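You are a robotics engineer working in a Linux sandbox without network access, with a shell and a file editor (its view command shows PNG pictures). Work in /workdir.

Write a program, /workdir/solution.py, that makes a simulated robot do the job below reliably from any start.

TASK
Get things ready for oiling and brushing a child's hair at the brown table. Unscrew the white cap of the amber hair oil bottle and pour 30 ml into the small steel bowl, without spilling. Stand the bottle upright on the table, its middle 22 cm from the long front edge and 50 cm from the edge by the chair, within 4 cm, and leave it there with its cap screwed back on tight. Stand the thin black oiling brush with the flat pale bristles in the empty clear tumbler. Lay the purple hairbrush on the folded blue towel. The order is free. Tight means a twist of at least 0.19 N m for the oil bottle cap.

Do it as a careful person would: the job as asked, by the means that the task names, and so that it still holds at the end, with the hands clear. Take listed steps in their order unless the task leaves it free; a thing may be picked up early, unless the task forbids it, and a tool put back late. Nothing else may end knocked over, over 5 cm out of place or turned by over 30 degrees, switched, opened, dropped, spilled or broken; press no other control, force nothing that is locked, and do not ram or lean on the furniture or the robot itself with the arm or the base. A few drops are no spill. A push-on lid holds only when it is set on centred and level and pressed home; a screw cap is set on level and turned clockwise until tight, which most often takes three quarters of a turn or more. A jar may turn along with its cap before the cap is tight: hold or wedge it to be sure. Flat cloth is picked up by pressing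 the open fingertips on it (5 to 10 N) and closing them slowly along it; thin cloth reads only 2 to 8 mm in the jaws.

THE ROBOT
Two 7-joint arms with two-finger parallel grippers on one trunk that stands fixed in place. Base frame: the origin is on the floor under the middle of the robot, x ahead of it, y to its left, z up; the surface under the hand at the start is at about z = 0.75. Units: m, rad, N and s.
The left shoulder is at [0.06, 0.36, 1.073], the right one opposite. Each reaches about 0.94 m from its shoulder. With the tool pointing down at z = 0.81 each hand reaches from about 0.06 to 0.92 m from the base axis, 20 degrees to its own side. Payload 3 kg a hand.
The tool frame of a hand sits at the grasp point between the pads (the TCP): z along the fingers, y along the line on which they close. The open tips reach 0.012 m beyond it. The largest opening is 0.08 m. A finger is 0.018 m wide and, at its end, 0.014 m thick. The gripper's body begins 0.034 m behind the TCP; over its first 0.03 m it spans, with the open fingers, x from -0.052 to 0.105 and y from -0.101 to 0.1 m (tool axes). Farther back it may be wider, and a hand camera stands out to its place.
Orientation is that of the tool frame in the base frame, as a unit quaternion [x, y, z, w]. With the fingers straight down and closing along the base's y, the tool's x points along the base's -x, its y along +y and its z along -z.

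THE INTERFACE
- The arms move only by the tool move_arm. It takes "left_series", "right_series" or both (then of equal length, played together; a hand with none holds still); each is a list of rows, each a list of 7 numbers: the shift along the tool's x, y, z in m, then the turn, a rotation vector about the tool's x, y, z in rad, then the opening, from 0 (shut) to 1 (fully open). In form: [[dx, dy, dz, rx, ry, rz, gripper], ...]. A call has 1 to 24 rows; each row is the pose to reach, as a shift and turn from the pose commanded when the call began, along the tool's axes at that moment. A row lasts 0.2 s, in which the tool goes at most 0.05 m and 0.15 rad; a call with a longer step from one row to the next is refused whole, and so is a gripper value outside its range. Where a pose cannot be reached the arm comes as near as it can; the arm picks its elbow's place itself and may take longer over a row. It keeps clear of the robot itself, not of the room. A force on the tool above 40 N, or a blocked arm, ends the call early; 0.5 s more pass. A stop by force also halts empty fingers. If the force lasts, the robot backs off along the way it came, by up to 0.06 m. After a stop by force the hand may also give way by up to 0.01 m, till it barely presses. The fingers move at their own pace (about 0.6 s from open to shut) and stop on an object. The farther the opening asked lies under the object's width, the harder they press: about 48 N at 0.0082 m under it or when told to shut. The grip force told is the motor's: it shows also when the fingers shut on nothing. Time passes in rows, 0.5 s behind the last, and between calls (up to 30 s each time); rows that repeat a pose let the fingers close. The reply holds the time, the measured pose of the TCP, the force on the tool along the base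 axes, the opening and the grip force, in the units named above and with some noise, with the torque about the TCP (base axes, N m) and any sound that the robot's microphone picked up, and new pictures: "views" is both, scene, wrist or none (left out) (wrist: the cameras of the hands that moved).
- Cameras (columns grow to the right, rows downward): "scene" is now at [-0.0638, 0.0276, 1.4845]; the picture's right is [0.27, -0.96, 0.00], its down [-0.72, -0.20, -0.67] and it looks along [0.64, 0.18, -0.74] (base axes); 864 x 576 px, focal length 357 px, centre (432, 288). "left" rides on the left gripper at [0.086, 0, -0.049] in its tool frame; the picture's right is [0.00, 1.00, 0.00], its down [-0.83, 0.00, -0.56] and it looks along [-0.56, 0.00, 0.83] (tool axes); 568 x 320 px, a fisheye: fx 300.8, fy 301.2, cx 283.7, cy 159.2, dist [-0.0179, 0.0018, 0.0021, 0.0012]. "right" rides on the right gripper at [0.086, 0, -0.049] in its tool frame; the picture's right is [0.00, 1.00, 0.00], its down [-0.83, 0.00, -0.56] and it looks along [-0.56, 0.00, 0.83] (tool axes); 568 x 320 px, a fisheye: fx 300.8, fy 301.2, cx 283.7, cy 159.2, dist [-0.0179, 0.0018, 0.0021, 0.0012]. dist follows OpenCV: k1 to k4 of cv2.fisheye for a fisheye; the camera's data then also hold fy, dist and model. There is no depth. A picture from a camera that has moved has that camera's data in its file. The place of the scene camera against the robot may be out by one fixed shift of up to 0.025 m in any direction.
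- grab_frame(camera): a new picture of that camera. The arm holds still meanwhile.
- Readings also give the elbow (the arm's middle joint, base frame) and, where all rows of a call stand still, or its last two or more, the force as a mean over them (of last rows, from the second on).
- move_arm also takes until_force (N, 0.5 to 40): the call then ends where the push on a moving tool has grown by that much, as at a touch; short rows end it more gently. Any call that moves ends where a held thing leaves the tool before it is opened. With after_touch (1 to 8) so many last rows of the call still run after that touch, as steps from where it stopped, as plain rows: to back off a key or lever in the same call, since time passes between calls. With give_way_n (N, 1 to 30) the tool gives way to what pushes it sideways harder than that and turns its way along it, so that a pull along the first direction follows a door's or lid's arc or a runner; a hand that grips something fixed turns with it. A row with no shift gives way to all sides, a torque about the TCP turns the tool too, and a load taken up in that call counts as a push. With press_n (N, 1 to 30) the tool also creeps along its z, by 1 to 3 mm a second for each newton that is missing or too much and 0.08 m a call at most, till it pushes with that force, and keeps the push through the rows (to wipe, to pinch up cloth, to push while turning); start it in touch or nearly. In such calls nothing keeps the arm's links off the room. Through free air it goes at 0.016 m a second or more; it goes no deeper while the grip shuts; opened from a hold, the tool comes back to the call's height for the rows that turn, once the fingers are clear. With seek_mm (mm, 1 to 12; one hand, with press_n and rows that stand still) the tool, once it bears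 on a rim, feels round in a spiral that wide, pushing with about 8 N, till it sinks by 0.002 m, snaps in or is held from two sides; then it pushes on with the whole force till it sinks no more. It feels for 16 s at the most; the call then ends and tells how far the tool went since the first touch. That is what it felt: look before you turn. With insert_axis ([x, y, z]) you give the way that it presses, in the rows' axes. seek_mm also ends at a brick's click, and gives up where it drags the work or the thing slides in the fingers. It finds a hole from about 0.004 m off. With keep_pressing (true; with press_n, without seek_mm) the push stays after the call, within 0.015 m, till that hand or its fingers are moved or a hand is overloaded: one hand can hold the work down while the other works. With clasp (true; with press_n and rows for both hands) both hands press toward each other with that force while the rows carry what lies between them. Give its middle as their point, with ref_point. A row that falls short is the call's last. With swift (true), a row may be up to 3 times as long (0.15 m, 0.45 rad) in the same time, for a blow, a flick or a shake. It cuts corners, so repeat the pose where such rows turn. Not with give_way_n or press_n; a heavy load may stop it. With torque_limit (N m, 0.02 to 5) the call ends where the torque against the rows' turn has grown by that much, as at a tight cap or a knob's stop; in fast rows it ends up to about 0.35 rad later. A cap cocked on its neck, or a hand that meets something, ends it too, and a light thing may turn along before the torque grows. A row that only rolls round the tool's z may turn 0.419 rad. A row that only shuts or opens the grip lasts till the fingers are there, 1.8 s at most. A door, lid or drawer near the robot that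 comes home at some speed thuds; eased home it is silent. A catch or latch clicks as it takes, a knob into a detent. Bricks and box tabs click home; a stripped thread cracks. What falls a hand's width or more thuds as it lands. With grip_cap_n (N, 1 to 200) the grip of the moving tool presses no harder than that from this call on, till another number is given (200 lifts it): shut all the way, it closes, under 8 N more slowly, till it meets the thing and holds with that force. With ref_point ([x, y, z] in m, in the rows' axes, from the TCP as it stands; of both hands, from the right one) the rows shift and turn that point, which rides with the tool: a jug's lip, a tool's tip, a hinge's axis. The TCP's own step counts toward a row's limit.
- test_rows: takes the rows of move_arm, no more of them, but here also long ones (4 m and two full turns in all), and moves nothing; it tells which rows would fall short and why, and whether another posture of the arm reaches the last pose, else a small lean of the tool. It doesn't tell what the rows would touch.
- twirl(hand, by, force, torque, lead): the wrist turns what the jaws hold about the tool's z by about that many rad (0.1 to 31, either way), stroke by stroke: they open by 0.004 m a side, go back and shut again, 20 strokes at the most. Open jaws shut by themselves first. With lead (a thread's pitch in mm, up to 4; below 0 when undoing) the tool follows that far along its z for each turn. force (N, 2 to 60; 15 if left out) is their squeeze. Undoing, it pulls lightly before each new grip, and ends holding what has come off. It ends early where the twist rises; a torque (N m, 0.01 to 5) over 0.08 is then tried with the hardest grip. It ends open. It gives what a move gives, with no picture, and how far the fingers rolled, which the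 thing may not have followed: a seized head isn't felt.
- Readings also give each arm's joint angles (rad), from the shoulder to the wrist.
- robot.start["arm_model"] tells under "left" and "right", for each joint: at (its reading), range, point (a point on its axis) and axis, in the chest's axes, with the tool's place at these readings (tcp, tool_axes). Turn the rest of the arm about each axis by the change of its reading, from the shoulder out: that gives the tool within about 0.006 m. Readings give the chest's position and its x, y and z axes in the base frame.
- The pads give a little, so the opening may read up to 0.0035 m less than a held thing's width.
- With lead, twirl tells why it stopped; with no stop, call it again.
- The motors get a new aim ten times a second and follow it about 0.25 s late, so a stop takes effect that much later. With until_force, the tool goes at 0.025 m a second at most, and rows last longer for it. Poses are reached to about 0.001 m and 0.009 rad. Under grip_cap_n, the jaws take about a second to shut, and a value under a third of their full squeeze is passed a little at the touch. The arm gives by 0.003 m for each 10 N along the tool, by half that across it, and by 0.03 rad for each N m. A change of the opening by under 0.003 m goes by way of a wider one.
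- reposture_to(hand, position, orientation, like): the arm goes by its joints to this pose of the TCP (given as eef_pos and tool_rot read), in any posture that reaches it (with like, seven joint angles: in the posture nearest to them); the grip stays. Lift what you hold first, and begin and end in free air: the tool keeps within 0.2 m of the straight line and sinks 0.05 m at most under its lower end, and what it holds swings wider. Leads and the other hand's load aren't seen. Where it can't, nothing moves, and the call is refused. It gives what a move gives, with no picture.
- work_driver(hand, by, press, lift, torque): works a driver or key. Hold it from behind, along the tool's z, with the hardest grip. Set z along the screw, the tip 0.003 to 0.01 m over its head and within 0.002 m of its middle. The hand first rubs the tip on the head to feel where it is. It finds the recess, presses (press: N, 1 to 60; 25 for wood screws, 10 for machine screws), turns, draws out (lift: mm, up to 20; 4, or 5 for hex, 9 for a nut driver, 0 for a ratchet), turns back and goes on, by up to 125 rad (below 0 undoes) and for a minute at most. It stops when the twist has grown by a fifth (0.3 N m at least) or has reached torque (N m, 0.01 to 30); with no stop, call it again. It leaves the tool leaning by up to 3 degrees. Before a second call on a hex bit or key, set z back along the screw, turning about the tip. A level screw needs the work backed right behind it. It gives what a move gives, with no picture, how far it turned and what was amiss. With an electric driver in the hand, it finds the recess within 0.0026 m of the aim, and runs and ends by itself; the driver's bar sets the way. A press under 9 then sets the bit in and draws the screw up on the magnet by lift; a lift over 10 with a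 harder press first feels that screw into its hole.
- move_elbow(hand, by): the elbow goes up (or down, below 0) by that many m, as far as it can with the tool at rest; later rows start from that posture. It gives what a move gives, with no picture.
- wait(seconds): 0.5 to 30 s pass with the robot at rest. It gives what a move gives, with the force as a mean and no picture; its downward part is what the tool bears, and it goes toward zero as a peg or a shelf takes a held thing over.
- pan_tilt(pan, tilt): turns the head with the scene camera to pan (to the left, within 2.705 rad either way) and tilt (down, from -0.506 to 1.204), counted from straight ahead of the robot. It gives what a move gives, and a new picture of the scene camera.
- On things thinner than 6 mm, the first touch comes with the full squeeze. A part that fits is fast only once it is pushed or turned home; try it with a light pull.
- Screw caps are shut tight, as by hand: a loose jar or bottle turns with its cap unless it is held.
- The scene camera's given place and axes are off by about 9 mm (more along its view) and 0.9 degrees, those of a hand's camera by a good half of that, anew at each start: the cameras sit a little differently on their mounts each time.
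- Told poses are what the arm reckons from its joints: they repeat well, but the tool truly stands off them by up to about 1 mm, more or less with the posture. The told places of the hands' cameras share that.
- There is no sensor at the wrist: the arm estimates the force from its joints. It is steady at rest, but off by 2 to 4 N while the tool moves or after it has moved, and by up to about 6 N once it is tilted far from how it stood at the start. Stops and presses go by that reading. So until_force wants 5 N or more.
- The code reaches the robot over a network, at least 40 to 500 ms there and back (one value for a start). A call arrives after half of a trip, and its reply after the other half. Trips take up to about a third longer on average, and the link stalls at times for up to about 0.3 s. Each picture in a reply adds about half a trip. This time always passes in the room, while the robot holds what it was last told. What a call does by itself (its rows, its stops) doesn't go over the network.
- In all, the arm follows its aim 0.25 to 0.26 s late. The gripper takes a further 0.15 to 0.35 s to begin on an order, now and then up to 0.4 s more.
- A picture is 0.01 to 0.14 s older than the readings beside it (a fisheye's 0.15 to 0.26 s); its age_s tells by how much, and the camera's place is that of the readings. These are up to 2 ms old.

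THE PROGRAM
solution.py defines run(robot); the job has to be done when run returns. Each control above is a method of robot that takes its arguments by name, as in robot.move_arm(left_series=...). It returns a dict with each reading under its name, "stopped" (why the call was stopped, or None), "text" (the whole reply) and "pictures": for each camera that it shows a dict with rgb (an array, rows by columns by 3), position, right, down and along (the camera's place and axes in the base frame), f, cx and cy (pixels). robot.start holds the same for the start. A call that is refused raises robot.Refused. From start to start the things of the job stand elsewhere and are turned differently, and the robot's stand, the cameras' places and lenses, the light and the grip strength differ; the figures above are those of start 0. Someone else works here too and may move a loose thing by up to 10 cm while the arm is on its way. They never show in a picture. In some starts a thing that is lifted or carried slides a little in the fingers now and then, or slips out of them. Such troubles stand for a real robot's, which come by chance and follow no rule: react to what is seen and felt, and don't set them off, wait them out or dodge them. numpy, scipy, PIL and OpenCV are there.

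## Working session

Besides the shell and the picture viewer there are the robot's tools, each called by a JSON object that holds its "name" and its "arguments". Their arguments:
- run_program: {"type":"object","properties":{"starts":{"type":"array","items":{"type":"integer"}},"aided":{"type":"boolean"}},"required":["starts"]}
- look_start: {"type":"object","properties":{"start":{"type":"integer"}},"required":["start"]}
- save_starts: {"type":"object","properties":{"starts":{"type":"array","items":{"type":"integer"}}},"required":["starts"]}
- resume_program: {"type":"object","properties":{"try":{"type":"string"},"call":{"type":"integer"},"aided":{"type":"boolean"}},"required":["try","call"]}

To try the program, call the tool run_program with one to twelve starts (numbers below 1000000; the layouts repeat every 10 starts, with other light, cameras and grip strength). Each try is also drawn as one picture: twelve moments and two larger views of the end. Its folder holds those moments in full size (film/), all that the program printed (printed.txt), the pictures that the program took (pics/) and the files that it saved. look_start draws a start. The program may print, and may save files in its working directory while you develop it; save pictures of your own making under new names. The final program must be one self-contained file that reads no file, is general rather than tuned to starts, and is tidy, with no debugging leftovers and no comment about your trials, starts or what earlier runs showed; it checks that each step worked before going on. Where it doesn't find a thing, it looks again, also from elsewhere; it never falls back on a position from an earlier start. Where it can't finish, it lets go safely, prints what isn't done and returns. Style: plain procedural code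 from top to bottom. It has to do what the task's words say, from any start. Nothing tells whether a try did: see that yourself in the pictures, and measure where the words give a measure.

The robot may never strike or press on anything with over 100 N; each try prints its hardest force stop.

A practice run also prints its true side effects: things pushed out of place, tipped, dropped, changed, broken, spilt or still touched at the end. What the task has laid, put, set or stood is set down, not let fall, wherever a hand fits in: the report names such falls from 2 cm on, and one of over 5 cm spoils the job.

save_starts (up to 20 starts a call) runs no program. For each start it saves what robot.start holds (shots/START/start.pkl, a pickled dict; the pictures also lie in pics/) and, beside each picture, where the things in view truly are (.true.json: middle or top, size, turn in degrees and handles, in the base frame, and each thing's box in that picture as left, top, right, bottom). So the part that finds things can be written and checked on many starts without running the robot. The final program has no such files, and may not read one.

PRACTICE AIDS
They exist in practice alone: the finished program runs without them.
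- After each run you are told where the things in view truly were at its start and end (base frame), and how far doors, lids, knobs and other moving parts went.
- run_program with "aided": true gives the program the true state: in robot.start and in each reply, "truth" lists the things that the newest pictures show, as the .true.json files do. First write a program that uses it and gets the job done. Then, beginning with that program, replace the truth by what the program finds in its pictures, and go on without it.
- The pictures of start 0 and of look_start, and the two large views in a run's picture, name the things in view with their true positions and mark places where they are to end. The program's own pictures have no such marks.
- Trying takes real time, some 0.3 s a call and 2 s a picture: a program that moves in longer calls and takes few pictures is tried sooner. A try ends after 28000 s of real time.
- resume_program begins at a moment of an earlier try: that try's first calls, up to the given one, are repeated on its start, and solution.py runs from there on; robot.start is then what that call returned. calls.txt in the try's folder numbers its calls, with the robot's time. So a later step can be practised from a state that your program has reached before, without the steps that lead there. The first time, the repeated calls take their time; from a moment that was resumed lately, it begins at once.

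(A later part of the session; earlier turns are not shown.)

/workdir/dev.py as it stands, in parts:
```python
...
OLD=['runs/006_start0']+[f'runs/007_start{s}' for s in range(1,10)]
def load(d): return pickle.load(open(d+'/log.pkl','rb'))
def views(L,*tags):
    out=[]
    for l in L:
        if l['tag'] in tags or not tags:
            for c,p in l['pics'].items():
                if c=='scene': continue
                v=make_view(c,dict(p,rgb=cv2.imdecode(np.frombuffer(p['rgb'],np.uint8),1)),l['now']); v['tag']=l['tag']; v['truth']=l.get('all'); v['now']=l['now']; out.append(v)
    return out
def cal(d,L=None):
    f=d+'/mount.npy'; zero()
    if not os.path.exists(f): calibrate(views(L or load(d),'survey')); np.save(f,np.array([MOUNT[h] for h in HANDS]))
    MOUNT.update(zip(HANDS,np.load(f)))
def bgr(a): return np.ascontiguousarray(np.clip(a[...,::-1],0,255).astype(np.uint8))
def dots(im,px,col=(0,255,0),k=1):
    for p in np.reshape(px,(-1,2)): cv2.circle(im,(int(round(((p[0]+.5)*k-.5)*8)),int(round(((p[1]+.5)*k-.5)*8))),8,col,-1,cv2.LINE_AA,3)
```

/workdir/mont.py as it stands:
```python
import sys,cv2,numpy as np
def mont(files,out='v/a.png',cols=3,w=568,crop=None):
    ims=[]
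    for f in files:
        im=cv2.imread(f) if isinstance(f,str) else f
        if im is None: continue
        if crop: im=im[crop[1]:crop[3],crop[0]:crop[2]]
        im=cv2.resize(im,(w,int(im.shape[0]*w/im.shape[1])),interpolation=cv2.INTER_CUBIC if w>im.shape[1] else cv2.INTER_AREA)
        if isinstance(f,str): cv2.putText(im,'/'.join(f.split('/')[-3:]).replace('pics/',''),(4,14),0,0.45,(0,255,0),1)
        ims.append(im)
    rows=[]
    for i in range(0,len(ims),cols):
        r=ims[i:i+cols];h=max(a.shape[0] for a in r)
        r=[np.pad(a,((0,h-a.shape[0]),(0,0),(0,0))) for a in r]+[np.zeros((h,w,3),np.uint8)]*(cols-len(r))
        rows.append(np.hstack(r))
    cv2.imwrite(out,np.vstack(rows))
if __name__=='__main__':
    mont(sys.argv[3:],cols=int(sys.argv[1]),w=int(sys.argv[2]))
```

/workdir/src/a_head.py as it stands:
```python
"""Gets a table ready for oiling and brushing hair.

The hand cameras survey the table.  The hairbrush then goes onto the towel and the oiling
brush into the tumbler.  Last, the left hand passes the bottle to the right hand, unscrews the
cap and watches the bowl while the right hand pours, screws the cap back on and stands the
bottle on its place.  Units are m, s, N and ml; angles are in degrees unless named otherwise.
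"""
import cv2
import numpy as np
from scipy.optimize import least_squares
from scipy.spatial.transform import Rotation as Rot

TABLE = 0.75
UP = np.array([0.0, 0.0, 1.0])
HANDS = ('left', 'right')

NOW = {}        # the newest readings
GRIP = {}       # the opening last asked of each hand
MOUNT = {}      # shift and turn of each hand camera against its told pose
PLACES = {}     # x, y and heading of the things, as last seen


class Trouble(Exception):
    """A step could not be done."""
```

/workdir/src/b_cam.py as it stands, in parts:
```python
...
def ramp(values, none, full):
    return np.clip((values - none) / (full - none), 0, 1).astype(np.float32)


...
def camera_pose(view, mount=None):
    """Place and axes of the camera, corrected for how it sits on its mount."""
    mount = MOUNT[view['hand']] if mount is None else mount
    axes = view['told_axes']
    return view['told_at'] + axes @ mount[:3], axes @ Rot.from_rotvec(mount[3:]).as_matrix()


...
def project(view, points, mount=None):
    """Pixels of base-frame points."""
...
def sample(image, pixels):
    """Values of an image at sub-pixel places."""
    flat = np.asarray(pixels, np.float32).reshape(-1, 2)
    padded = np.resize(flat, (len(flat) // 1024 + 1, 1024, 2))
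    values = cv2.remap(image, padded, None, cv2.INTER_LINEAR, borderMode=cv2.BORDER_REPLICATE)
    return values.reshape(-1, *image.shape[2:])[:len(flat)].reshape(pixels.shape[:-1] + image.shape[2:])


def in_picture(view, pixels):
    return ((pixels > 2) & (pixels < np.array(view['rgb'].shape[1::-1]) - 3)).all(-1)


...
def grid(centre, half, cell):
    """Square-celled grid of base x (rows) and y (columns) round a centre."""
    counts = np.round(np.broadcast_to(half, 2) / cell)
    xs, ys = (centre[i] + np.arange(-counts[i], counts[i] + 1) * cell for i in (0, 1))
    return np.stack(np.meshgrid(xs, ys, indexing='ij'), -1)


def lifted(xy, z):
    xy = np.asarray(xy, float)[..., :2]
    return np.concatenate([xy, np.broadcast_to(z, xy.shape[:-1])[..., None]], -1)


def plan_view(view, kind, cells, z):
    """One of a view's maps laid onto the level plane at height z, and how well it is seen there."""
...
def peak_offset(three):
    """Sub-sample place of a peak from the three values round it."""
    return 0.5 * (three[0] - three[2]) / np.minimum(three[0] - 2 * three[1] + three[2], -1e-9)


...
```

```bash
cd /workdir; cat > src/c_find.py <<'E'

# ---------------------------------------------------------------- finding things on the table

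def sides(xs, half_widths, inset=0.0, count=12):
    """Points along both sides of a shape that is symmetric about its x axis."""
    x = np.linspace(xs[0], xs[-1], count)
    y = np.interp(x, xs, half_widths) - inset
    return np.r_[np.c_[x, y], np.c_[x, -y]]


def box(x0, x1, half_width, count=8):
    ends = sides([-half_width, half_width], [(x1 - x0) / 2] * 2, count=count)[:, ::-1] + ((x0 + x1) / 2, 0)
    return np.r_[sides([x0, x1], [half_width] * 2, count=count), ends]


def ring(radius, count=32):
    angles = np.arange(count) * 2 * np.pi / count
    return radius * np.c_[np.cos(angles), np.sin(angles)]


def corner(inset):
    """Points along the table's front and right edges, from the corner where they meet."""
    return np.r_[np.c_[np.full(40, inset), np.linspace(0.03, 0.9, 40)],
                 np.c_[np.linspace(0.03, 0.45, 40), np.full(40, inset)]]


HANDLE = [-0.105, -0.07, -0.02, 0.005], [0.0125, 0.014, 0.0115, 0.027]
PADDLE = [0.02, 0.055, 0.10], [0.03, 0.034, 0.027]
TAIL = [-0.08, 0.02, 0.043, 0.052], [0.003, 0.006, 0.017, 0.017]

# For each thing: the headings to try, the least score that counts as found, and what it looks
# like from above: (colour map, height, points in its own axes, weight).  Its x points to its head.
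LOOKS = {
    'table': (np.arange(-12, 13, 2), 0.4, [
        ('wood', TABLE, corner(0.004), 0.5), ('wood', TABLE, corner(0.02), 0.5),
        ('wood', TABLE, corner(-0.004), -0.5), ('wood', TABLE, corner(-0.02), -0.5)]),
    'towel': (np.arange(0, 180, 10), 0.5, [
        ('blue', 0.8, box(-0.09, 0.09, 0.06), 0.5), ('blue', 0.8, box(-0.11, 0.11, 0.08), 0.5),
        ('blue', 0.8, box(-0.125, 0.125, 0.094), -0.3), ('blue', 0.8, box(-0.145, 0.145, 0.114), -0.3)]),
    'hairbrush': (np.arange(0, 360, 6), 0.45, [
        ('purple', 0.763, sides(*HANDLE, 0.003), 0.7), ('purple', 0.763, sides(*HANDLE, -0.003), -0.7),
        ('purple', 0.763, sides(*PADDLE, 0.003), 0.15), ('purple', 0.763, sides(*PADDLE, -0.004), -0.15),
        ('purple', 0.763, np.array([[-0.113, 0.0]]), 0.15), ('purple', 0.763, np.array([[-0.121, 0.0]]), -0.15)]),
    'oiling brush': (np.arange(0, 360, 5), 0.4, [
        ('pale', 0.754, box(0.059, 0.081, 0.014, 4), 0.5), ('pale', 0.754, box(0.053, 0.087, 0.02, 4), -0.5),
        ('black', 0.754, sides(*TAIL, 0.0025), 0.5), ('black', 0.754, sides(*TAIL, -0.003), -0.5)]),
    'bottle': ([0], 0.5, [
        ('amber', 0.845, ring(0.019), 0.7), ('amber', 0.845, ring(0.028), -0.5),
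        ('pale', 0.878, ring(0.009), 0.6), ('pale', 0.878, ring(0.018), -0.4)]),
    'fallen bottle': (np.arange(0, 360, 8), 0.45, [
        ('amber', 0.772, box(0.02, 0.035, 0.016, 4), 0.4), ('amber', 0.772, box(-0.057, -0.052, 0.016, 4), 0.2),
        ('amber', 0.772, box(-0.068, 0.06, 0.028), -0.5),
        ('pale', 0.772, box(0.051, 0.065, 0.008, 4), 0.4), ('pale', 0.772, box(0.042, 0.075, 0.018, 4), -0.4)]),
    'bowl': ([0], 0.45, [
        ('grey', 0.788, ring(0.037), 0.6), ('grey', 0.788, ring(0.02), 0.4), ('grey', 0.788, ring(0.045), -0.6),
        ('grey', 0.788, ring(0.055), -0.4)]),
}


def turned(points, heading):
    c, s = np.cos(np.radians(heading)), np.sin(np.radians(heading))
    x, y = np.moveaxis(np.asarray(points, float)[..., :2], -1, 0)
    return np.stack([c * x - s * y, s * x + c * y], -1)


def fused(views, kind, cells, z):
    """The views' joint map of one colour on a level plane; zero where nothing is seen."""
    maps, weights = (np.array(part) for part in zip(*[plan_view(view, kind, cells, z) for view in views]))
    return ((maps * weights).sum(0) / (weights.sum(0) + 0.01)).astype(np.float32)


def search_area(near, radius, size, cell):
    if near is None:
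        return grid((0.58, 0.0), (0.42, 0.75), cell)
    return grid(near, radius + size, cell)


def match(views, name, near=None, radius=0.14):
    """The place and heading at which a thing fits the views best, and its score."""
    headings, _, layers = LOOKS[name]
    cell = 0.002
    cells = search_area(near, radius, max(np.abs(layer[2]).max() for layer in layers) * 1.3, cell)
    maps = {key: cv2.GaussianBlur(fused(views, key[0], cells, key[1]), (0, 0), 0.7)
            for key in {layer[:2] for layer in layers}}

    def layer_score(layer, poses):
        points = poses[:, None, :2] + turned(layer[2], poses[:, 2:])
        return layer[3] * sample(maps[layer[:2]], (points - cells[0, 0])[..., ::-1] / cell).mean(1)

    def best_of(spots, turns):
        best = None, -np.inf
        for heading in turns:
            poses = np.c_[spots, np.full(len(spots), heading)]
            scores = layer_score(layers[0], poses)
            keep = np.argsort(-scores)[:max(2000, len(spots) // 20)]
            poses = poses[keep]
            scores = scores[keep] + sum(layer_score(layer, poses) for layer in layers[1:])
            if scores.max() > best[1]:
                best = poses[scores.argmax()], scores.max()
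        return best

    spots = (cells[::2, ::2] if near is None else grid(near, radius, 2 * cell)).reshape(-1, 2)
    place, score = best_of(spots, headings)
    step = np.ptp(headings[:2])
    for size in (1, 0.3):
        place, score = best_of(grid(place, 0.008 * size, 0.001 * size).reshape(-1, 2),
                               np.unique(place[2] + step * size * np.linspace(-1, 1, 9)))
    return place, score


def match_tumbler(views, near=None, radius=0.14):
    """The clear tumbler shows from above as a thin dark ring: its rim."""
    cell, size = 0.001, 39
    cells = search_area(near, radius, 0.045, cell)
    scores = []
    for view in views:
        light, weight = plan_view(view, 'light', cells, 0.842)
        light = cv2.GaussianBlur(light, (0, 0), 0.8)
        score = np.zeros_like(light)
        for way in ring(1.0, 36)[:18]:
            r, c = np.round(3.4 * way).astype(int)
            beside = np.minimum(np.roll(light, (r, c), (0, 1)), np.roll(light, (-r, -c), (0, 1)))
            line = cv2.dilate(ramp(beside - light, 0.02, 0.15) * (weight > 0.2), np.ones((3, 3)))
            r, c = np.round(size * way).astype(int)
            score += np.roll(line, (r, c), (0, 1)) + np.roll(line, (-r, -c), (0, 1))
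        scores.append(cv2.dilate(score / 36, np.ones((3, 3))))
    joint = cv2.GaussianBlur(np.sort(scores, axis=0)[-2:].mean(0), (0, 0), 1.0)
    best = np.unravel_index(joint.argmax(), joint.shape)
    return np.r_[cells[best], 0.0], joint[best]


def find(views, name, near=None, radius=0.14):
    """Where the views show a thing (x, y and heading), or None."""
    if name == 'tumbler':
        (place, score), least = match_tumbler(views, near, radius), 0.55
    else:
        (place, score), least = match(views, name, near, radius), LOOKS[name][1]
    return place if score > least else None

E
cat > t13.py <<'E'
from dev import *
N={'towel':'folded hand towel','hairbrush':'hairbrush','oiling brush':'oiling brush','bottle':'hair oil bottle','bowl':'steel oil bowl','tumbler':'tumbler','table':'table front strip','fallen bottle':'hair oil bottle'}
def tr(T,n):
    t=T[N[n]]
    if n=='table': return np.array([t['top'][0]-0.128,t['top'][1]-0.622,0])
    return np.array([*t['centre'][:2],t['yaw'] if n in('towel','hairbrush','oiling brush') else 0])
def err(p,T,n):
    e=p-tr(T,n); e[:2]*=1000; m=180 if n=='towel' else 360; e[2]=(e[2]+m/2)%m-m/2; return np.round(e,1)
def M(V,n,*a): return match_tumbler(V,*a) if n=='tumbler' else match(V,n,*a)
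if __name__=='__main__':
  for n in sys.argv[1:]:
    for d in OLD:
        L=load(d); cal(d,L); V=views(L,'survey'); t=time.time(); p,s=M(V,n)
        print(n,d[-1],err(p,V[-1]['truth'],n),round(float(s),2),round(time.time()-t,1))
E
python3 t13.py table towel hairbrush "oiling brush" bottle bowl tumbler "fallen bottle" | paste - - | column -t
```

```text
bash: column: command not found
```

```bash
cd /workdir; python3 t13.py table towel hairbrush "oiling brush" bottle bowl tumbler "fallen bottle" | paste - -
```

```text
table 0 [191.3  -3.    0.5] 0.52 2.9	table 1 [466.6   1.3   0.5] 0.47 2.8
table 2 [524.   4.   0.] 0.46 2.7	table 3 [526.   2.   0.] 0.45 2.8
table 4 [-2.1 -0.8 -0.2] 0.64 2.8	table 5 [520.   4.   0.] 0.47 2.8
table 6 [-2. -0.  0.] 0.64 2.8	table 7 [532.  -2.   0.] 0.45 2.9
table 8 [448.   0.   0.] 0.47 2.8	table 9 [-2.1 -2.8 -0.2] 0.58 2.8
towel 0 [-0.8 -8.3  0.8] 0.65 1.8	towel 1 [0.3 9.  0.2] 0.71 1.8
towel 2 [ 5.6 -3.6 -1.2] 0.71 1.9	towel 3 [-10.1  12.6   0.2] 0.7 1.8
towel 4 [-1.7  0.4 -1.5] 0.65 2.0	towel 5 [ 3.3 11.3  0.5] 0.7 1.9
towel 6 [ 9.6 -5.  -2.8] 0.68 1.9	towel 7 [16.7 11.4 -2.2] 0.68 1.9
towel 8 [ 4.3 -2.3 -1.8] 0.7 1.8	towel 9 [-4. -4.  0.] 0.67 1.8
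hairbrush 0 [-3.  1.  1.] 0.6 4.0	hairbrush 1 [-0.7 -1.7  0.9] 0.62 4.0
hairbrush 2 [-1.  1.  0.] 0.7 3.8	hairbrush 3 [-1.  1.  0.] 0.56 3.9
hairbrush 4 [ 1.7 -2.  -0.1] 0.55 3.6	hairbrush 5 [-1.7  5.   0. ] 0.58 3.7
hairbrush 6 [-9.9 -1.7 -0.4] 0.38 3.6	hairbrush 7 [-0.3  1.   0. ] 0.62 3.6
hairbrush 8 [-1.7  1.  -0.5] 0.56 3.6	hairbrush 9 [ 0.1 -4.3  0.4] 0.59 3.6
oiling brush 0 [-1.   1.7  0.9] 0.6 3.4	oiling brush 1 [-0.   1.6  1. ] 0.48 3.4
oiling brush 2 [ 442.4 -155.3  179.6] 0.27 3.4	oiling brush 3 [-187.   735.6   57.5] 0.27 3.5
oiling brush 4 [-1.3  1.   0.5] 0.53 3.5	oiling brush 5 [-240.3  921.7  100.4] 0.33 3.4
oiling brush 6 [-338.3  809.    82.4] 0.31 3.4	oiling brush 7 [ 500. -198.  -90.] 0.25 3.6
oiling brush 8 [-2.   1.   0.1] 0.66 3.5	oiling brush 9 [-0.3 -1.   0.8] 0.5 3.6
bottle 0 [-4.3 -2.   0. ] 0.62 0.7	bottle 1 [-1.7  0.6  0. ] 0.62 0.7
bottle 2 [-1.6  0.   0. ] 0.71 0.6	bottle 3 [-0.6 -0.3  0. ] 0.74 0.7
bottle 4 [-0.7 -0.7  0. ] 0.68 0.6	bottle 5 [-2.4  2.   0. ] 0.68 0.6
bottle 6 [-2.  -0.3  0. ] 0.72 0.6	bottle 7 [-0.3 -0.3  0. ] 0.69 0.7
bottle 8 [-1.6 -0.3  0. ] 0.6 0.6	bottle 9 [ 0.7 -1.3  0. ] 0.84 0.7
bowl 0 [1.6 0.6 0. ] 0.53 0.4	bowl 1 [0.4 1.4 0. ] 0.77 0.4
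bowl 2 [2. 0. 0.] 0.51 0.3	bowl 3 [ 0.7 -0.3  0. ] 0.85 0.3
bowl 4 [ 0.  -0.6  0. ] 0.87 0.3	bowl 5 [-0.6  0.6  0. ] 0.69 0.4
bowl 6 [0. 0. 0.] 0.75 0.4	bowl 7 [ 1.3 -0.3  0. ] 0.68 0.4
bowl 8 [ 0.7 -0.6  0. ] 0.47 0.4	bowl 9 [ 0.4 -1.6  0. ] 0.84 0.3
tumbler 0 [-1. -1.  0.] 0.9 2.1	tumbler 1 [1. 4. 0.] 0.87 2.0
tumbler 2 [1. 0. 0.] 0.73 1.8	tumbler 3 [-1.  1.  0.] 0.56 1.9
tumbler 4 [1. 0. 0.] 0.32 2.0	tumbler 5 [-1.  4.  0.] 0.82 1.8
tumbler 6 [-300. -426.    0.] 0.26 1.9	tumbler 7 [1. 0. 0.] 0.93 1.9
tumbler 8 [0. 0. 0.] 0.82 1.9	tumbler 9 [ 2. -1.  0.] 0.9 1.9
fallen bottle 0 [-326.2  417.4   72. ] 0.28 2.4	fallen bottle 1 [ 41.3  -4.3 178. ] 0.31 2.4
fallen bottle 2 [  20.1   42.3 -120.8] 0.22 2.3	fallen bottle 3 [ -7.6  16.3 -69.4] 0.28 2.3
fallen bottle 4 [ 13.7 -15.7 132. ] 0.28 2.3	fallen bottle 5 [ 19.    2.  161.4] 0.28 2.5
fallen bottle 6 [-12.5 -54.   82.8] 0.23 2.8	fallen bottle 7 [ 34.  -18.  160.6] 0.29 2.8
fallen bottle 8 [  20.3   40.4 -122.6] 0.23 2.8	fallen bottle 9 [-29.7  -3.5   2.4] 0.3 3.0
```

```bash
cd /workdir; cat > t14.py <<'E'
from t13 import *
n=sys.argv[1]; z=float(sys.argv[2]); ims=[]
for k in map(int,sys.argv[3]):
    d=OLD[k]; L=load(d); cal(d,L); V=views(L,'survey'); p=tr(V[-1]['truth'],n); cells=grid(p,0.12,0.001); row=[]
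    for v in V:
        a,w=plan_view(v,'rgb',cells,z)
        if w.mean()>0.1 and len(row)<4: row.append(bgr(a*(w>0)[...,None]))
    row+=[0*row[0]]*(4-len(row))
    for kind in sys.argv[4:]: row.append(bgr(np.dstack([fused(V,kind,cells,z)*255]*3)))
    ims+=row
mont(ims,cols=len(row),w=241)
E
python3 t14.py "oiling brush" 0.754 23567 pale black grey
```

```text
(no output)
```

View /workdir/v/a.png

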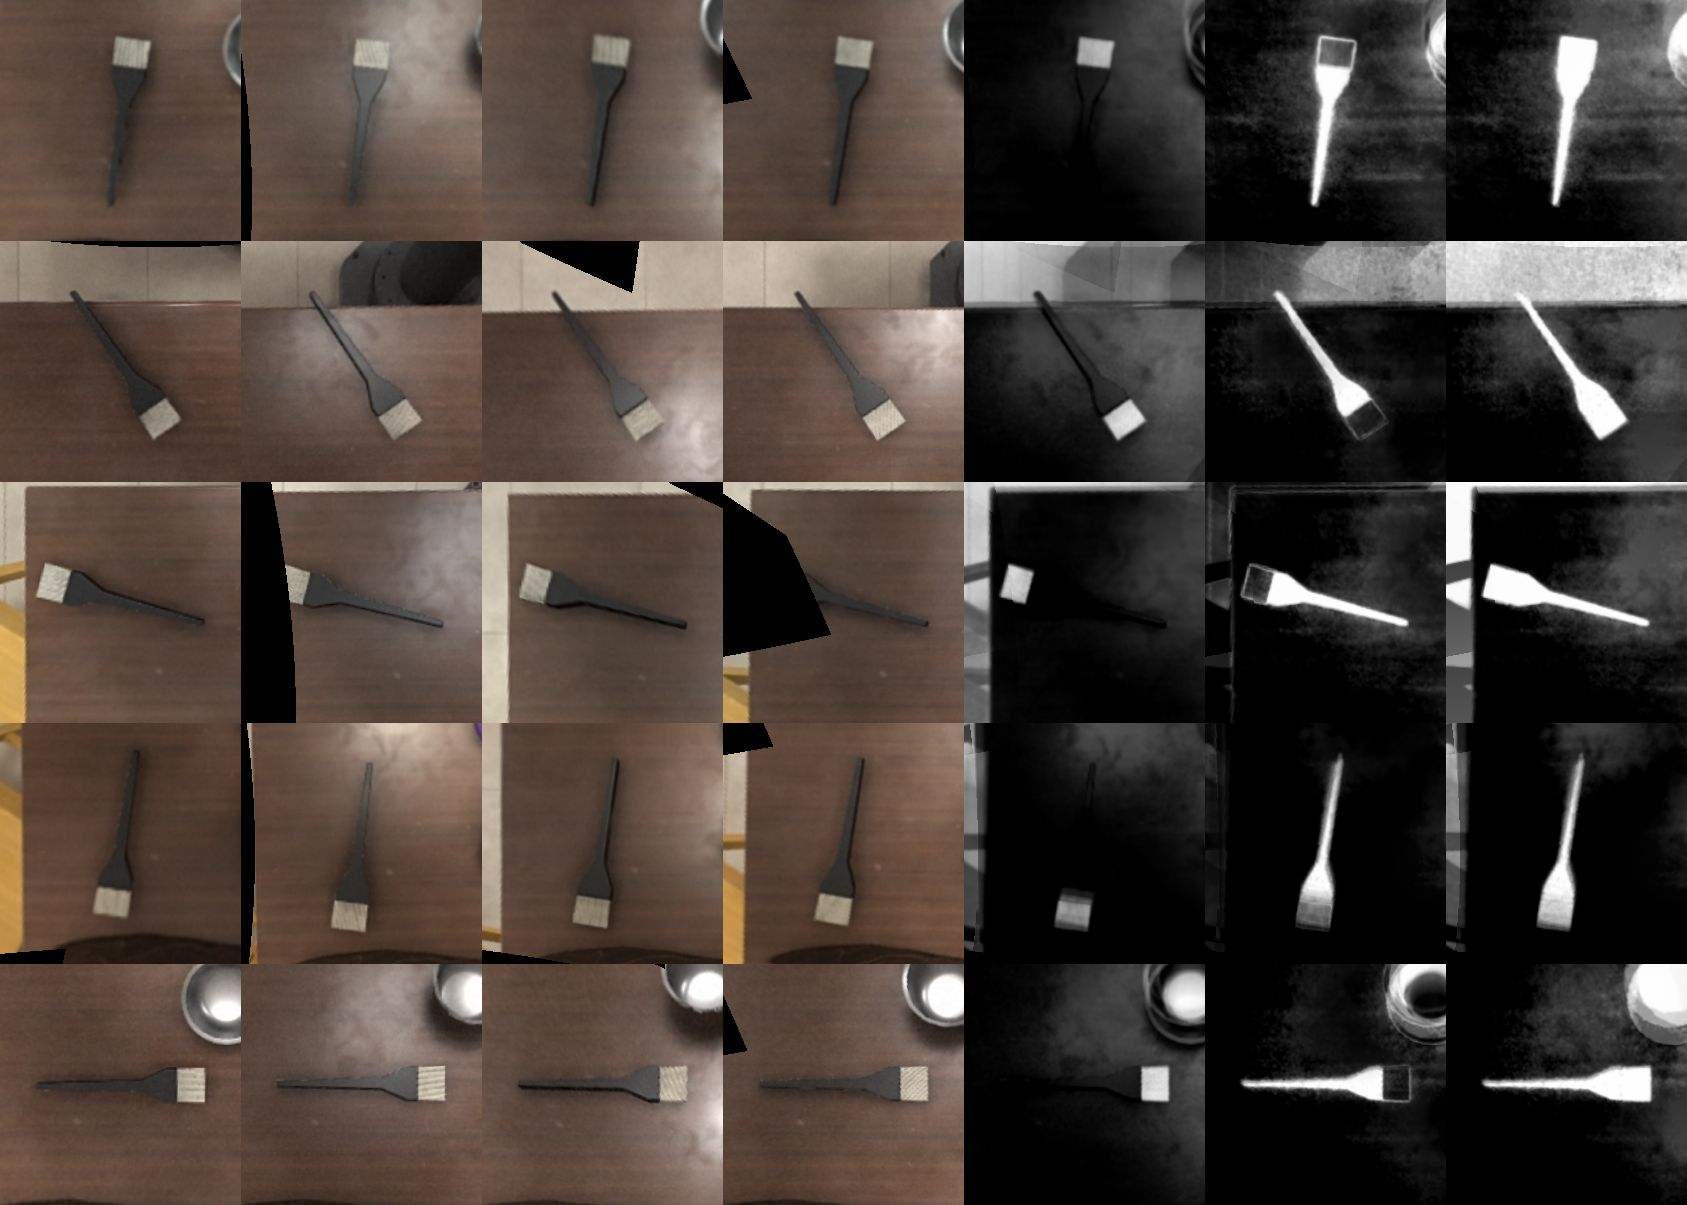

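```bash
cd /workdir; python3 - <<'E'
s=open('src/c_find.py').read()
a=s.index('def fused('); b=s.index('def match_tumbler')
s=s[:a]+'''def fused(views, kind, cells, z):
    """The views' joint map of one colour on a level plane, times how surely it is seen; and that."""
    maps, weights = (np.array(part) for part in zip(*[plan_view(view, kind, cells, z) for view in views]))
    sure = np.minimum(weights.sum(0) / 0.05, 1)
    mean = (maps * weights).sum(0) / (weights.sum(0) + 1e-6)
    return cv2.GaussianBlur(np.dstack([mean * sure, sure]).astype(np.float32), (0, 0), 0.8)


def best_place(views, layers, centre, half, headings, cell, stride):
    """Slides and turns a thing's look over an area; gives the best place and its score."""
    edge = int(max(np.linalg.norm(layer[2], axis=1).max() for layer in layers) / cell) + 2
    cells = grid(centre, np.asarray(half) + edge * cell, cell)
    rows, columns = np.array(cells.shape[:2]) - 2 * edge
    maps = {key: fused(views, key[0], cells, key[1]) for key in {layer[:2] for layer in layers}}
    best = None, -np.inf
    for heading in headings:
        score = 0
        for kind, z, points, weight in layers:
            starts = np.round(turned(points, heading) / cell).astype(int) + edge
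            total = sum(maps[kind, z][r:r + rows:stride, c:c + columns:stride] for r, c in starts)
            doubt = 0.15 * (len(points) - total[..., 1])
            score = score + weight * (total[..., 0] + doubt * (weight < 0)) / (total[..., 1] + doubt)
        r, c = np.unravel_index(score.argmax(), score.shape)
        if score[r, c] > best[1]:
            best = np.r_[cells[edge + r * stride, edge + c * stride], heading], score[r, c]
    return best


def match(views, name, centre, half):
    """The place and heading at which a thing fits the views best, and its score."""
    headings, _, layers = LOOKS[name]
    cell = 0.004 if name in ('table', 'towel') else 0.002
    place, _ = best_place(views, layers, centre, half, headings, cell, 2)
    near = np.unique(place[2] + np.ptp(headings[:2]) * np.linspace(-1, 1, 13))
    return best_place(views, layers, place, 5 * cell, near, cell / 2, 1)


'''+s[b:]
s=s.replace('def match_tumbler(views, near=None, radius=0.14):','def match_tumbler(views, centre, half):').replace('cells = search_area(near, radius, 0.045, cell)','cells = grid(centre, np.asarray(half) + 0.045, cell)')
a=s.index('def find(')
s=s[:a]+'''def find(views, name, centre=(0.58, 0.0), half=(0.4, 0.72)):
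    """Where in an area the views show a thing (x, y and heading), or None."""
    if name == 'tumbler':
        (place, score), least = match_tumbler(views, centre, half), 0.55
    else:
        (place, score), least = match(views, name, centre, half), LOOKS[name][1]
    return place if score > least else None

'''
s=s.replace('''    """Points along the table's front and right edges, from the corner where they meet."""
    return np.r_[np.c_[np.full(40, inset), np.linspace(0.03, 0.9, 40)],
                 np.c_[np.linspace(0.03, 0.45, 40), np.full(40, inset)]]''','''    """Points along the table's front and right edges, as seen from the bottle's place on it."""
    return np.r_[np.c_[np.full(40, inset), np.linspace(0.03, 0.9, 40)],
                 np.c_[np.linspace(0.03, 0.45, 40), np.full(40, inset)]] - BOTTLE_PLACE''')
open('src/c_find.py','w').write(s)
s=open('src/a_head.py').read()
s=s.replace("UP = np","BOTTLE_PLACE = np.array([0.22, 0.498])      # from the front edge and from the edge by the chair\nUP = np")
open('src/a_head.py','w').write(s)
s=open('t13.py').read()
s=s.replace("t['top'][0]-0.128,t['top'][1]-0.622","t['top'][0]+0.092,t['top'][1]-0.13").replace("def M(V,n,*a): return","def M(V,n,*a):\n    a=a or ((0.58,0),(0.4,0.72) if n!='table' else (0.25,0.3))\n    return")
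open('t13.py','w').write(s)
E
python3 t13.py table towel hairbrush "oiling brush" bottle bowl  "fallen bottle" | paste - -
```

```text
table 0 [-2.   4.   0.3] 0.72 0.7	table 1 [0.  6.  0.3] 0.73 0.6
table 2 [0.  8.  0.3] 0.75 0.6	table 3 [-4.   8.   0.7] 0.69 0.8
table 4 [0. 4. 0.] 0.64 0.6	table 5 [-2.   6.   0.3] 0.76 0.6
table 6 [-2.  6.  0.] 0.64 0.6	table 7 [0. 6. 0.] 0.75 0.7
table 8 [-2.   4.  -0.3] 0.7 0.6	table 9 [ 0.   4.  -0.3] 0.57 0.6
towel 0 [-1.  -8.   0.7] 0.66 0.4	towel 1 [-0.   9.   0.3] 0.71 0.4
towel 2 [ 5.  -3.   0.3] 0.71 0.4	towel 3 [-10.   12.    0.3] 0.7 0.4
towel 4 [-2.   0.  -1.7] 0.66 0.4	towel 5 [ 4.  12.  -0.3] 0.71 0.4
towel 6 [10.  -6.  -3.7] 0.68 0.4	towel 7 [19.  -8.  -1.3] 0.68 0.4
towel 8 [ 4.  -1.  -2.7] 0.7 0.4	towel 9 [-2.  -6.   1.7] 0.67 0.4
hairbrush 0 [-3.  1.  1.] 0.63 2.4	hairbrush 1 [-1. -1.  1.] 0.68 2.4
hairbrush 2 [-1.  1.  0.] 0.78 2.4	hairbrush 3 [-1.  1.  0.] 0.6 2.4
hairbrush 4 [ 2. -1.  0.] 0.58 2.5	hairbrush 5 [-2.  4.  0.] 0.62 3.5
hairbrush 6 [-10.  -1.  -1.] 0.42 3.1	hairbrush 7 [-0.  2.  0.] 0.67 2.5
hairbrush 8 [-2.  1. -1.] 0.61 2.3	hairbrush 9 [ 1. -3.  0.] 0.64 2.5
oiling brush 0 [-1.   2.   0.5] 0.67 2.8	oiling brush 1 [-0.  2.  1.] 0.54 2.9
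oiling brush 2 [ 2.   0.  -0.3] 0.55 2.8	oiling brush 3 [1. 0. 0.] 0.64 2.8
oiling brush 4 [-2.  1.  0.] 0.59 2.8	oiling brush 5 [-1.  0.  0.] 0.7 2.9
oiling brush 6 [ 4.  -1.  -0.2] 0.51 3.1	oiling brush 7 [-0.  1.  0.] 0.68 2.7
oiling brush 8 [-2.   1.  -0.3] 0.74 2.7	oiling brush 9 [-0.  -1.   0.3] 0.56 2.8
bottle 0 [-4. -2.  0.] 0.66 0.8	bottle 1 [-2. -0.  0.] 0.66 0.8
bottle 2 [-2.  0.  0.] 0.75 0.9	bottle 3 [0. 0. 0.] 0.77 0.8
bottle 4 [-1. -1.  0.] 0.73 0.8	bottle 5 [-3.  2.  0.] 0.72 0.8
bottle 6 [-2.  0.  0.] 0.75 0.7	bottle 7 [0. 0. 0.] 0.74 0.8
bottle 8 [-1. -1.  0.] 0.63 0.8	bottle 9 [ 1. -2.  0.] 0.88 0.8
bowl 0 [1. 0. 0.] 0.55 0.5	bowl 1 [-0.  2.  0.] 0.79 0.4
bowl 2 [2. 0. 0.] 0.53 0.4	bowl 3 [-0.  0.  0.] 0.88 0.4
bowl 4 [0. 0. 0.] 0.91 0.4	bowl 5 [-1.  0.  0.] 0.72 0.5
bowl 6 [0. 0. 0.] 0.78 0.4	bowl 7 [ 1. -1.  0.] 0.7 0.5
bowl 8 [ 1. -1.  0.] 0.49 0.5	bowl 9 [ 1. -1.  0.] 0.87 0.5
fallen bottle 0 [-275.   280.   -86.7] 0.26 2.8	fallen bottle 1 [  42.    2. -176.] 0.32 2.8
fallen bottle 2 [-232.   295.   -86.7] 0.25 2.7	fallen bottle 3 [ -8.  16. -68.] 0.3 2.5
fallen bottle 4 [ 14. -16. 132.] 0.29 2.6	fallen bottle 5 [ 19.    3.  161.3] 0.29 2.5
fallen bottle 6 [-243.   207.   -86.7] 0.25 2.4	fallen bottle 7 [ 34. -19. 160.] 0.3 2.3
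fallen bottle 8 [-288.   302.   -86.7] 0.25 2.2	fallen bottle 9 [-29.   3.  -8.] 0.31 2.4
```

```bash
cd /workdir; cat > src/d_fit.py <<'E'

# ---------------------------------------------------------------- fitting round things closely

# Profiles (height along the axis, radius) and the colour map that each part shows up in.
BODY = 'amber', [(0, 0), (0, 0.019), (0.003, 0.022), (0.093, 0.022), (0.098, 0.0205), (0.102, 0.017),
                 (0.105, 0.0105), (0.105, 0)]
NECK = 'amber', [(0.105, 0), (0.105, 0.0102), (0.122, 0.0102), (0.122, 0)]
CAP = 'pale', [(0.108, 0), (0.108, 0.0122), (0.13, 0.0122), (0.13, 0)]
RIM = 'grey', [(0.0375, 0), (0.0375, 0.04), (0.038, 0.04), (0.038, 0)]


def outline(profile, eye):
    """Points of a turned part on its outline as seen from eye, and their outward directions."""
    corners = np.array(profile, float)
    line = np.concatenate([np.linspace(a, b, int(np.linalg.norm(b - a) / 0.003) + 1, endpoint=False)
                           for a, b in zip(corners, corners[1:])] + [corners[-1:]])
    middle, step = (line[1:] + line[:-1]) / 2, np.diff(line, axis=0)
    step /= np.linalg.norm(step, axis=1, keepdims=True)
    spokes = ring(1.0, 72)
    points = lifted(middle[:, 1, None, None] * spokes, middle[:, :1])
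    normals = lifted(step[:, 0, None, None] * spokes, -step[:, 1:])
    facing = ((eye - points) * normals).sum(-1)
    found = []
    for axis, other in ((0, lifted(line[1:, 1, None, None] * spokes, line[1:, :1])), (1, None)):
        beyond = np.roll(facing, -1, axis)
        share = (np.abs(facing) / (np.abs(facing) + np.abs(beyond) + 1e-12))[..., None]
        flips = facing * beyond < 0
        if axis == 0:
            flips[-1] = False
        else:
            other = points + share * (np.roll(points, -1, 1) - points)
        found.append((other[flips], (normals + share * (np.roll(normals, -1, axis) - normals))[flips]))
    points, ways = (np.concatenate(part) for part in zip(*found))
    return points, ways / np.linalg.norm(ways, axis=1, keepdims=True)


def find_edges(view, kind, points, ways, reach):
    """Where the picture has the edges that are expected at these points: pixels, normals, found."""
    pixels = project(view, points)
    normals = (project(view, points + 0.0005 * ways) - pixels) / 0.0005
    scale = np.linalg.norm(normals, axis=1)
    normals /= scale[:, None]
    span = np.maximum(scale * reach, 2.0)
    steps = np.arange(-2 * int(span.max()) - 6, 2 * int(span.max()) + 7) / 2
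    lines = pixels[:, None] + steps[:, None] * normals[:, None]
    beside = normals[:, None, ::-1] * (1, -1)
    colour = sum(sample(view['rgb'], lines + k * beside) for k in (-1, 0, 1)) / 3
    shows = sample(view[kind], lines)
    strength = (np.linalg.norm(colour[:, 6:-4] - colour[:, 4:-6], axis=-1)
                + np.linalg.norm(colour[:, 7:-3] - colour[:, 3:-7], axis=-1))
    drop = shows[:, :-10] - shows[:, 10:]
    rating = np.sqrt(strength) * np.clip(drop, 0, 0.5) * (np.abs(steps[5:-5]) <= span[:, None])
    rows, best = np.arange(len(points)), np.clip(rating.argmax(1), 1, rating.shape[1] - 2)
    offset = steps[5 + best] + np.clip(peak_offset([strength[rows, best + k] for k in (-1, 0, 1)]), -1, 1) / 2
    found = (drop[rows, best] > 0.25) & (strength[rows, best] > 6)
    return pixels + offset[:, None] * normals, normals, found


def fit_round(views, parts, base, axes, freedom, reaches=(0.006, 0.003, 0.0015, 0.001)):
    """Moves a round thing until its outline lies on the edges in the pictures.

    Its axis is the z of axes, through base.  Freedom tells how far it may be off, in shifts along
    and turns (rad) about these axes.  Gives the new base and axes and the share of the outline found.
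    """
    def moved(x):
        turn = axes @ Rot.from_rotvec(x[3:] * freedom[3:]).as_matrix()
        return base + axes @ (x[:3] * freedom[:3]) + (axes - turn) @ middle, turn

    def gaps(x):
        at, turn = moved(x)
        return np.concatenate([((project(view, at + points @ turn.T) - edges) * normals).sum(1)
                               for view, points, edges, normals in marks])

    freedom, x = np.array(freedom, float), np.zeros(6)
    middle = np.mean([corner[0] for _, profile in parts for corner in profile]) * UP
    for reach in reaches:
        at, turn = moved(x)
        marks, expected = [], 1
        for view in views:
            for kind, profile in parts:
                points, ways = outline(profile, (camera_pose(view)[0] - at) @ turn)
                shown = in_picture(view, project(view, at + points @ turn.T))
                if shown.any():
                    points, ways = points[shown], ways[shown]
                    edges, normals, found = find_edges(view, kind, at + points @ turn.T, ways @ turn.T, reach)
                    marks.append((view, points[found], edges[found], normals[found]))
                    expected += len(points)
        if sum(len(mark[1]) for mark in marks) < 12:
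            return base, axes, 0.0
        x = least_squares(lambda x: np.r_[gaps(x) / 0.7, x], x, loss='cauchy', f_scale=1 + reach / 0.002).x
    return *moved(x), (np.abs(gaps(x)) < 1.5).sum() / expected

E
cat > t15.py <<'E'
from dev import *
def draw(v,parts,base,axes,k=2,edges=True):
    im=cv2.resize(bgr(v['rgb']),None,fx=k,fy=k,interpolation=cv2.INTER_CUBIC)
    for kind,pr in parts:
        p,w=outline(pr,(camera_pose(v)[0]-base)@axes); P=base+p@axes.T; ok=in_picture(v,project(v,P))
        dots(im,project(v,P[ok]),(0,255,0),k)
        if edges and ok.any():
            e,n,f=find_edges(v,kind,P[ok],w[ok]@axes.T,0.0015); dots(im,e[f],(255,0,255),k)
    return im
if __name__=='__main__':
  d=OLD[int(sys.argv[1])]; L=load(d); cal(d,L); ims=[]
  for tags,parts in((('cap_above','cap_near'),(BODY,CAP)),(('side_pre','side_grip'),(BODY,CAP)),(('neck','cap_off2'),(BODY,NECK))):
    V=views(L,*tags); b=np.array(V[-1]['truth']['hair oil bottle']['centre'])-0.061*UP
    b2,ax,q=fit_round(V,parts,b,np.eye(3),[.005,.005,.002,.01,.01,0]); print(tags,(b2-b)*1000,ax[:,2],q)
    ims+=[draw(v,parts,b2,ax)[:,300:860] for v in V]
  mont(ims,cols=3,w=620)
E
python3 t15.py 4
```

```text
('cap_above', 'cap_near') [ 0.8489 -2.7273 -1.6693] [0.0026 0.0065 1.    ] 0.7111597374179431
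('side_pre', 'side_grip') [ 1.5179  7.7614 -2.999 ] [-0.0142 -0.0715  0.9973] 0.3244047619047619
('neck', 'cap_off2') [ 1.2883 -2.0021 -3.2408] [-0.0033  0.002   1.    ] 0.3939393939393939
```

View /workdir/v/a.png

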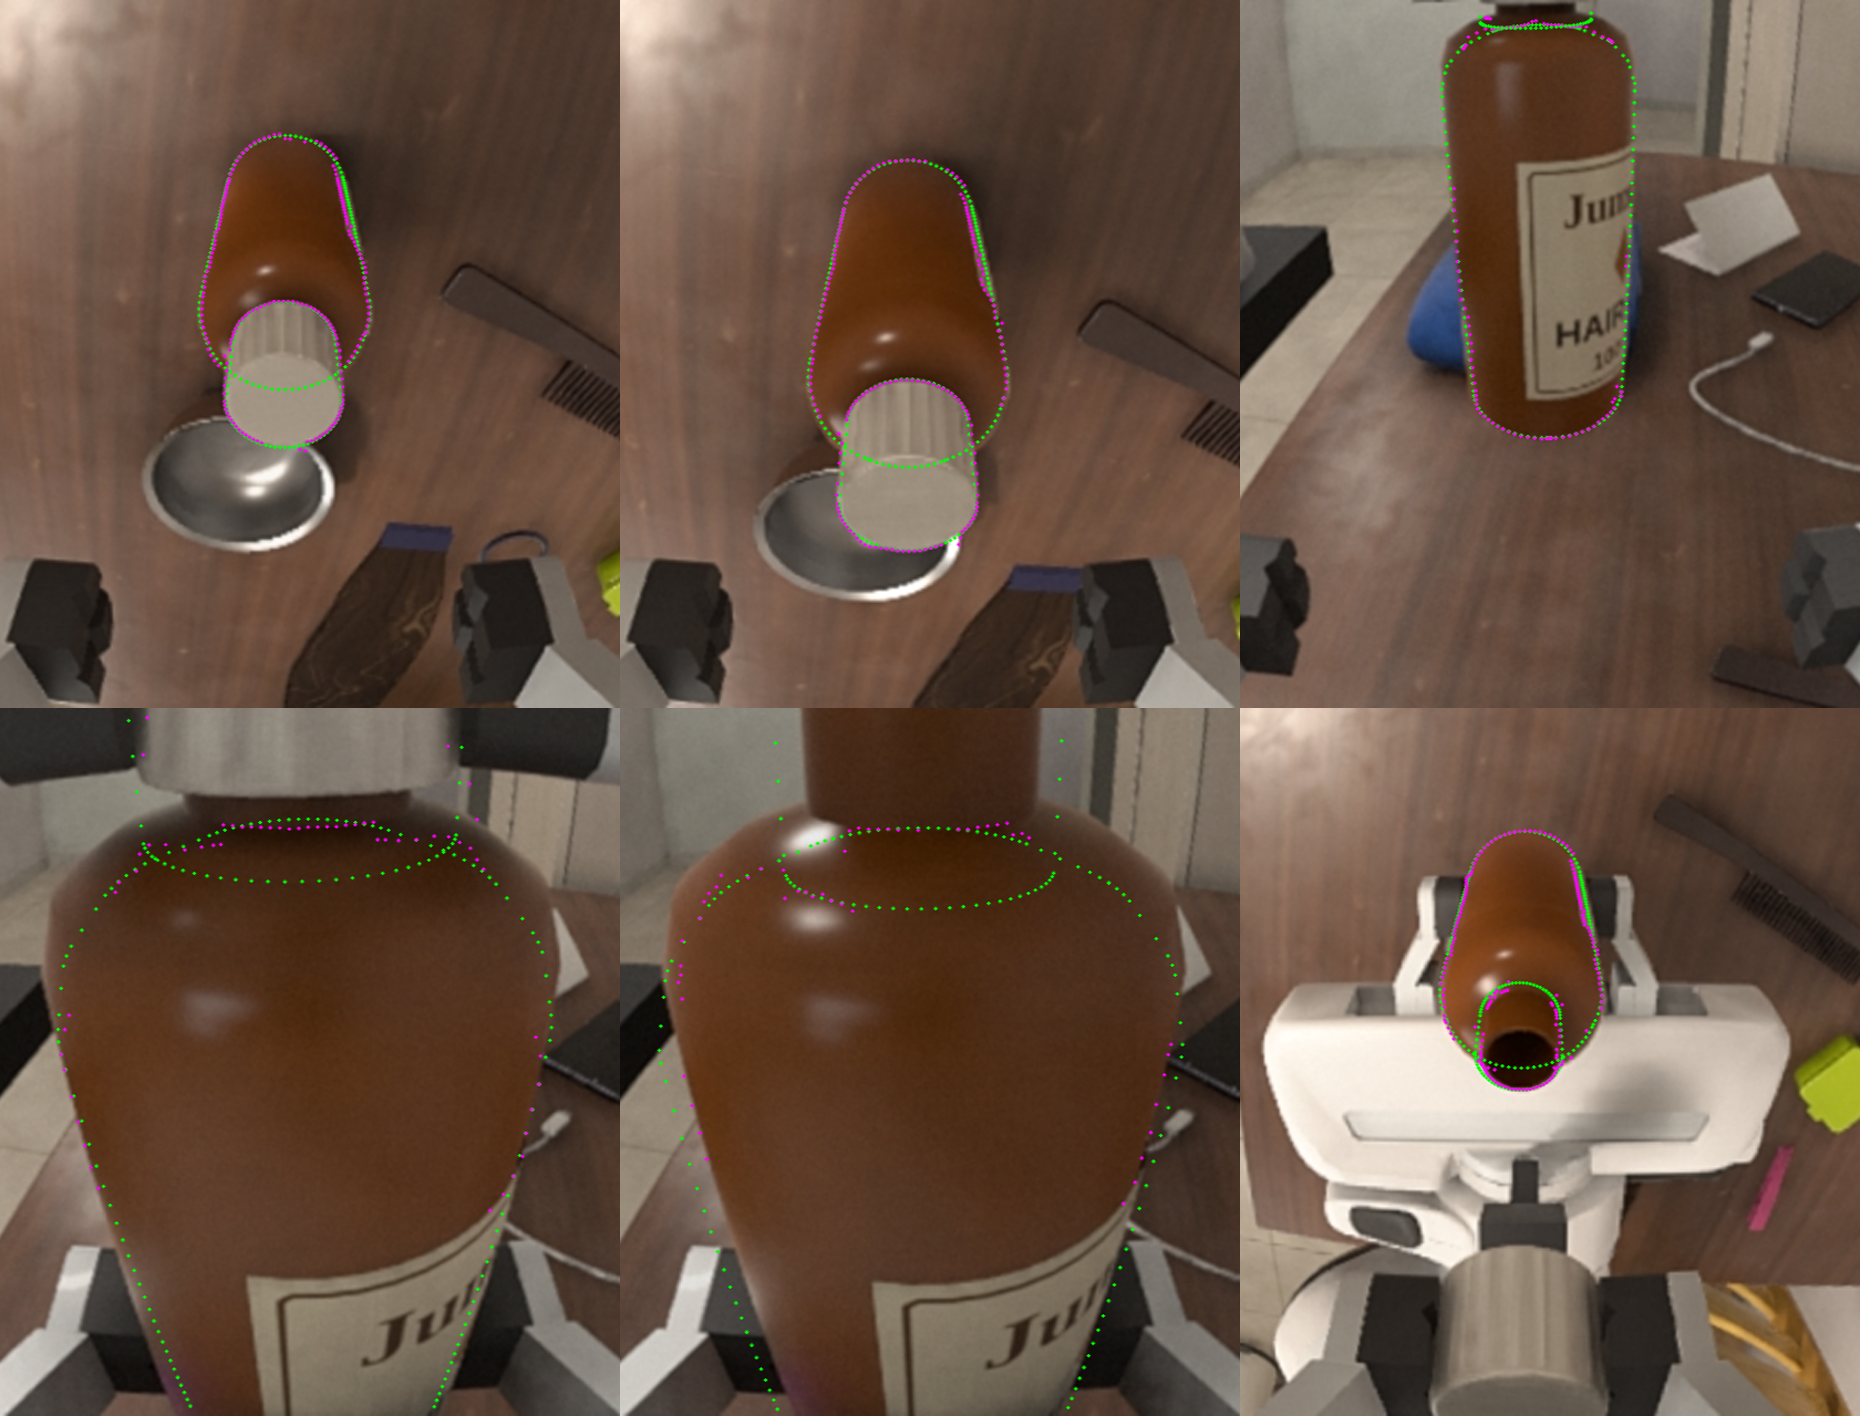

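```bash
cd /workdir; cat > t16.py <<'E'
from dev import *
ims=[]
for k,tag in ((5,'side_pre'),(5,'neck'),(1,'side_pre'),(1,'neck'),(1,'side_grip')):
    d=OLD[k]; L=load(d); cal(d,L); v=views(L,tag)[0]; b=np.array(v['truth']['hair oil bottle']['centre'])-0.061*UP
    e=camera_pose(v)[0]-b; e[2]=0; e/=np.linalg.norm(e); s=np.cross(UP,e)
    hh,rr=np.meshgrid(np.arange(0.135,-0.005,-0.00015),np.arange(-0.03,0.03,0.00015),indexing='ij')
    dist=np.linalg.norm((camera_pose(v)[0]-b)[:2]); 
    P=b+hh[...,None]*UP+(rr*np.sqrt(np.clip(1-(rr/dist)**2,0,1)))[...,None]*s+(rr**2/dist)[...,None]*e
    im=bgr(sample(v['rgb'],project(v,P))*1.4)
    for h in range(0,135,5):
        y=int((0.135-h/1000)/0.00015); cv2.putText(im,str(h),(0,y+4),0,0.4,(0,255,0),1)
        for r in range(-25,26,5): cv2.circle(im,(int((r/1000+0.03)/0.00015),y),1,(0,255,0),-1)
    ims.append(im)
mont(ims,cols=5,w=400)
E
python3 t16.py
```

```text
(no output)
```

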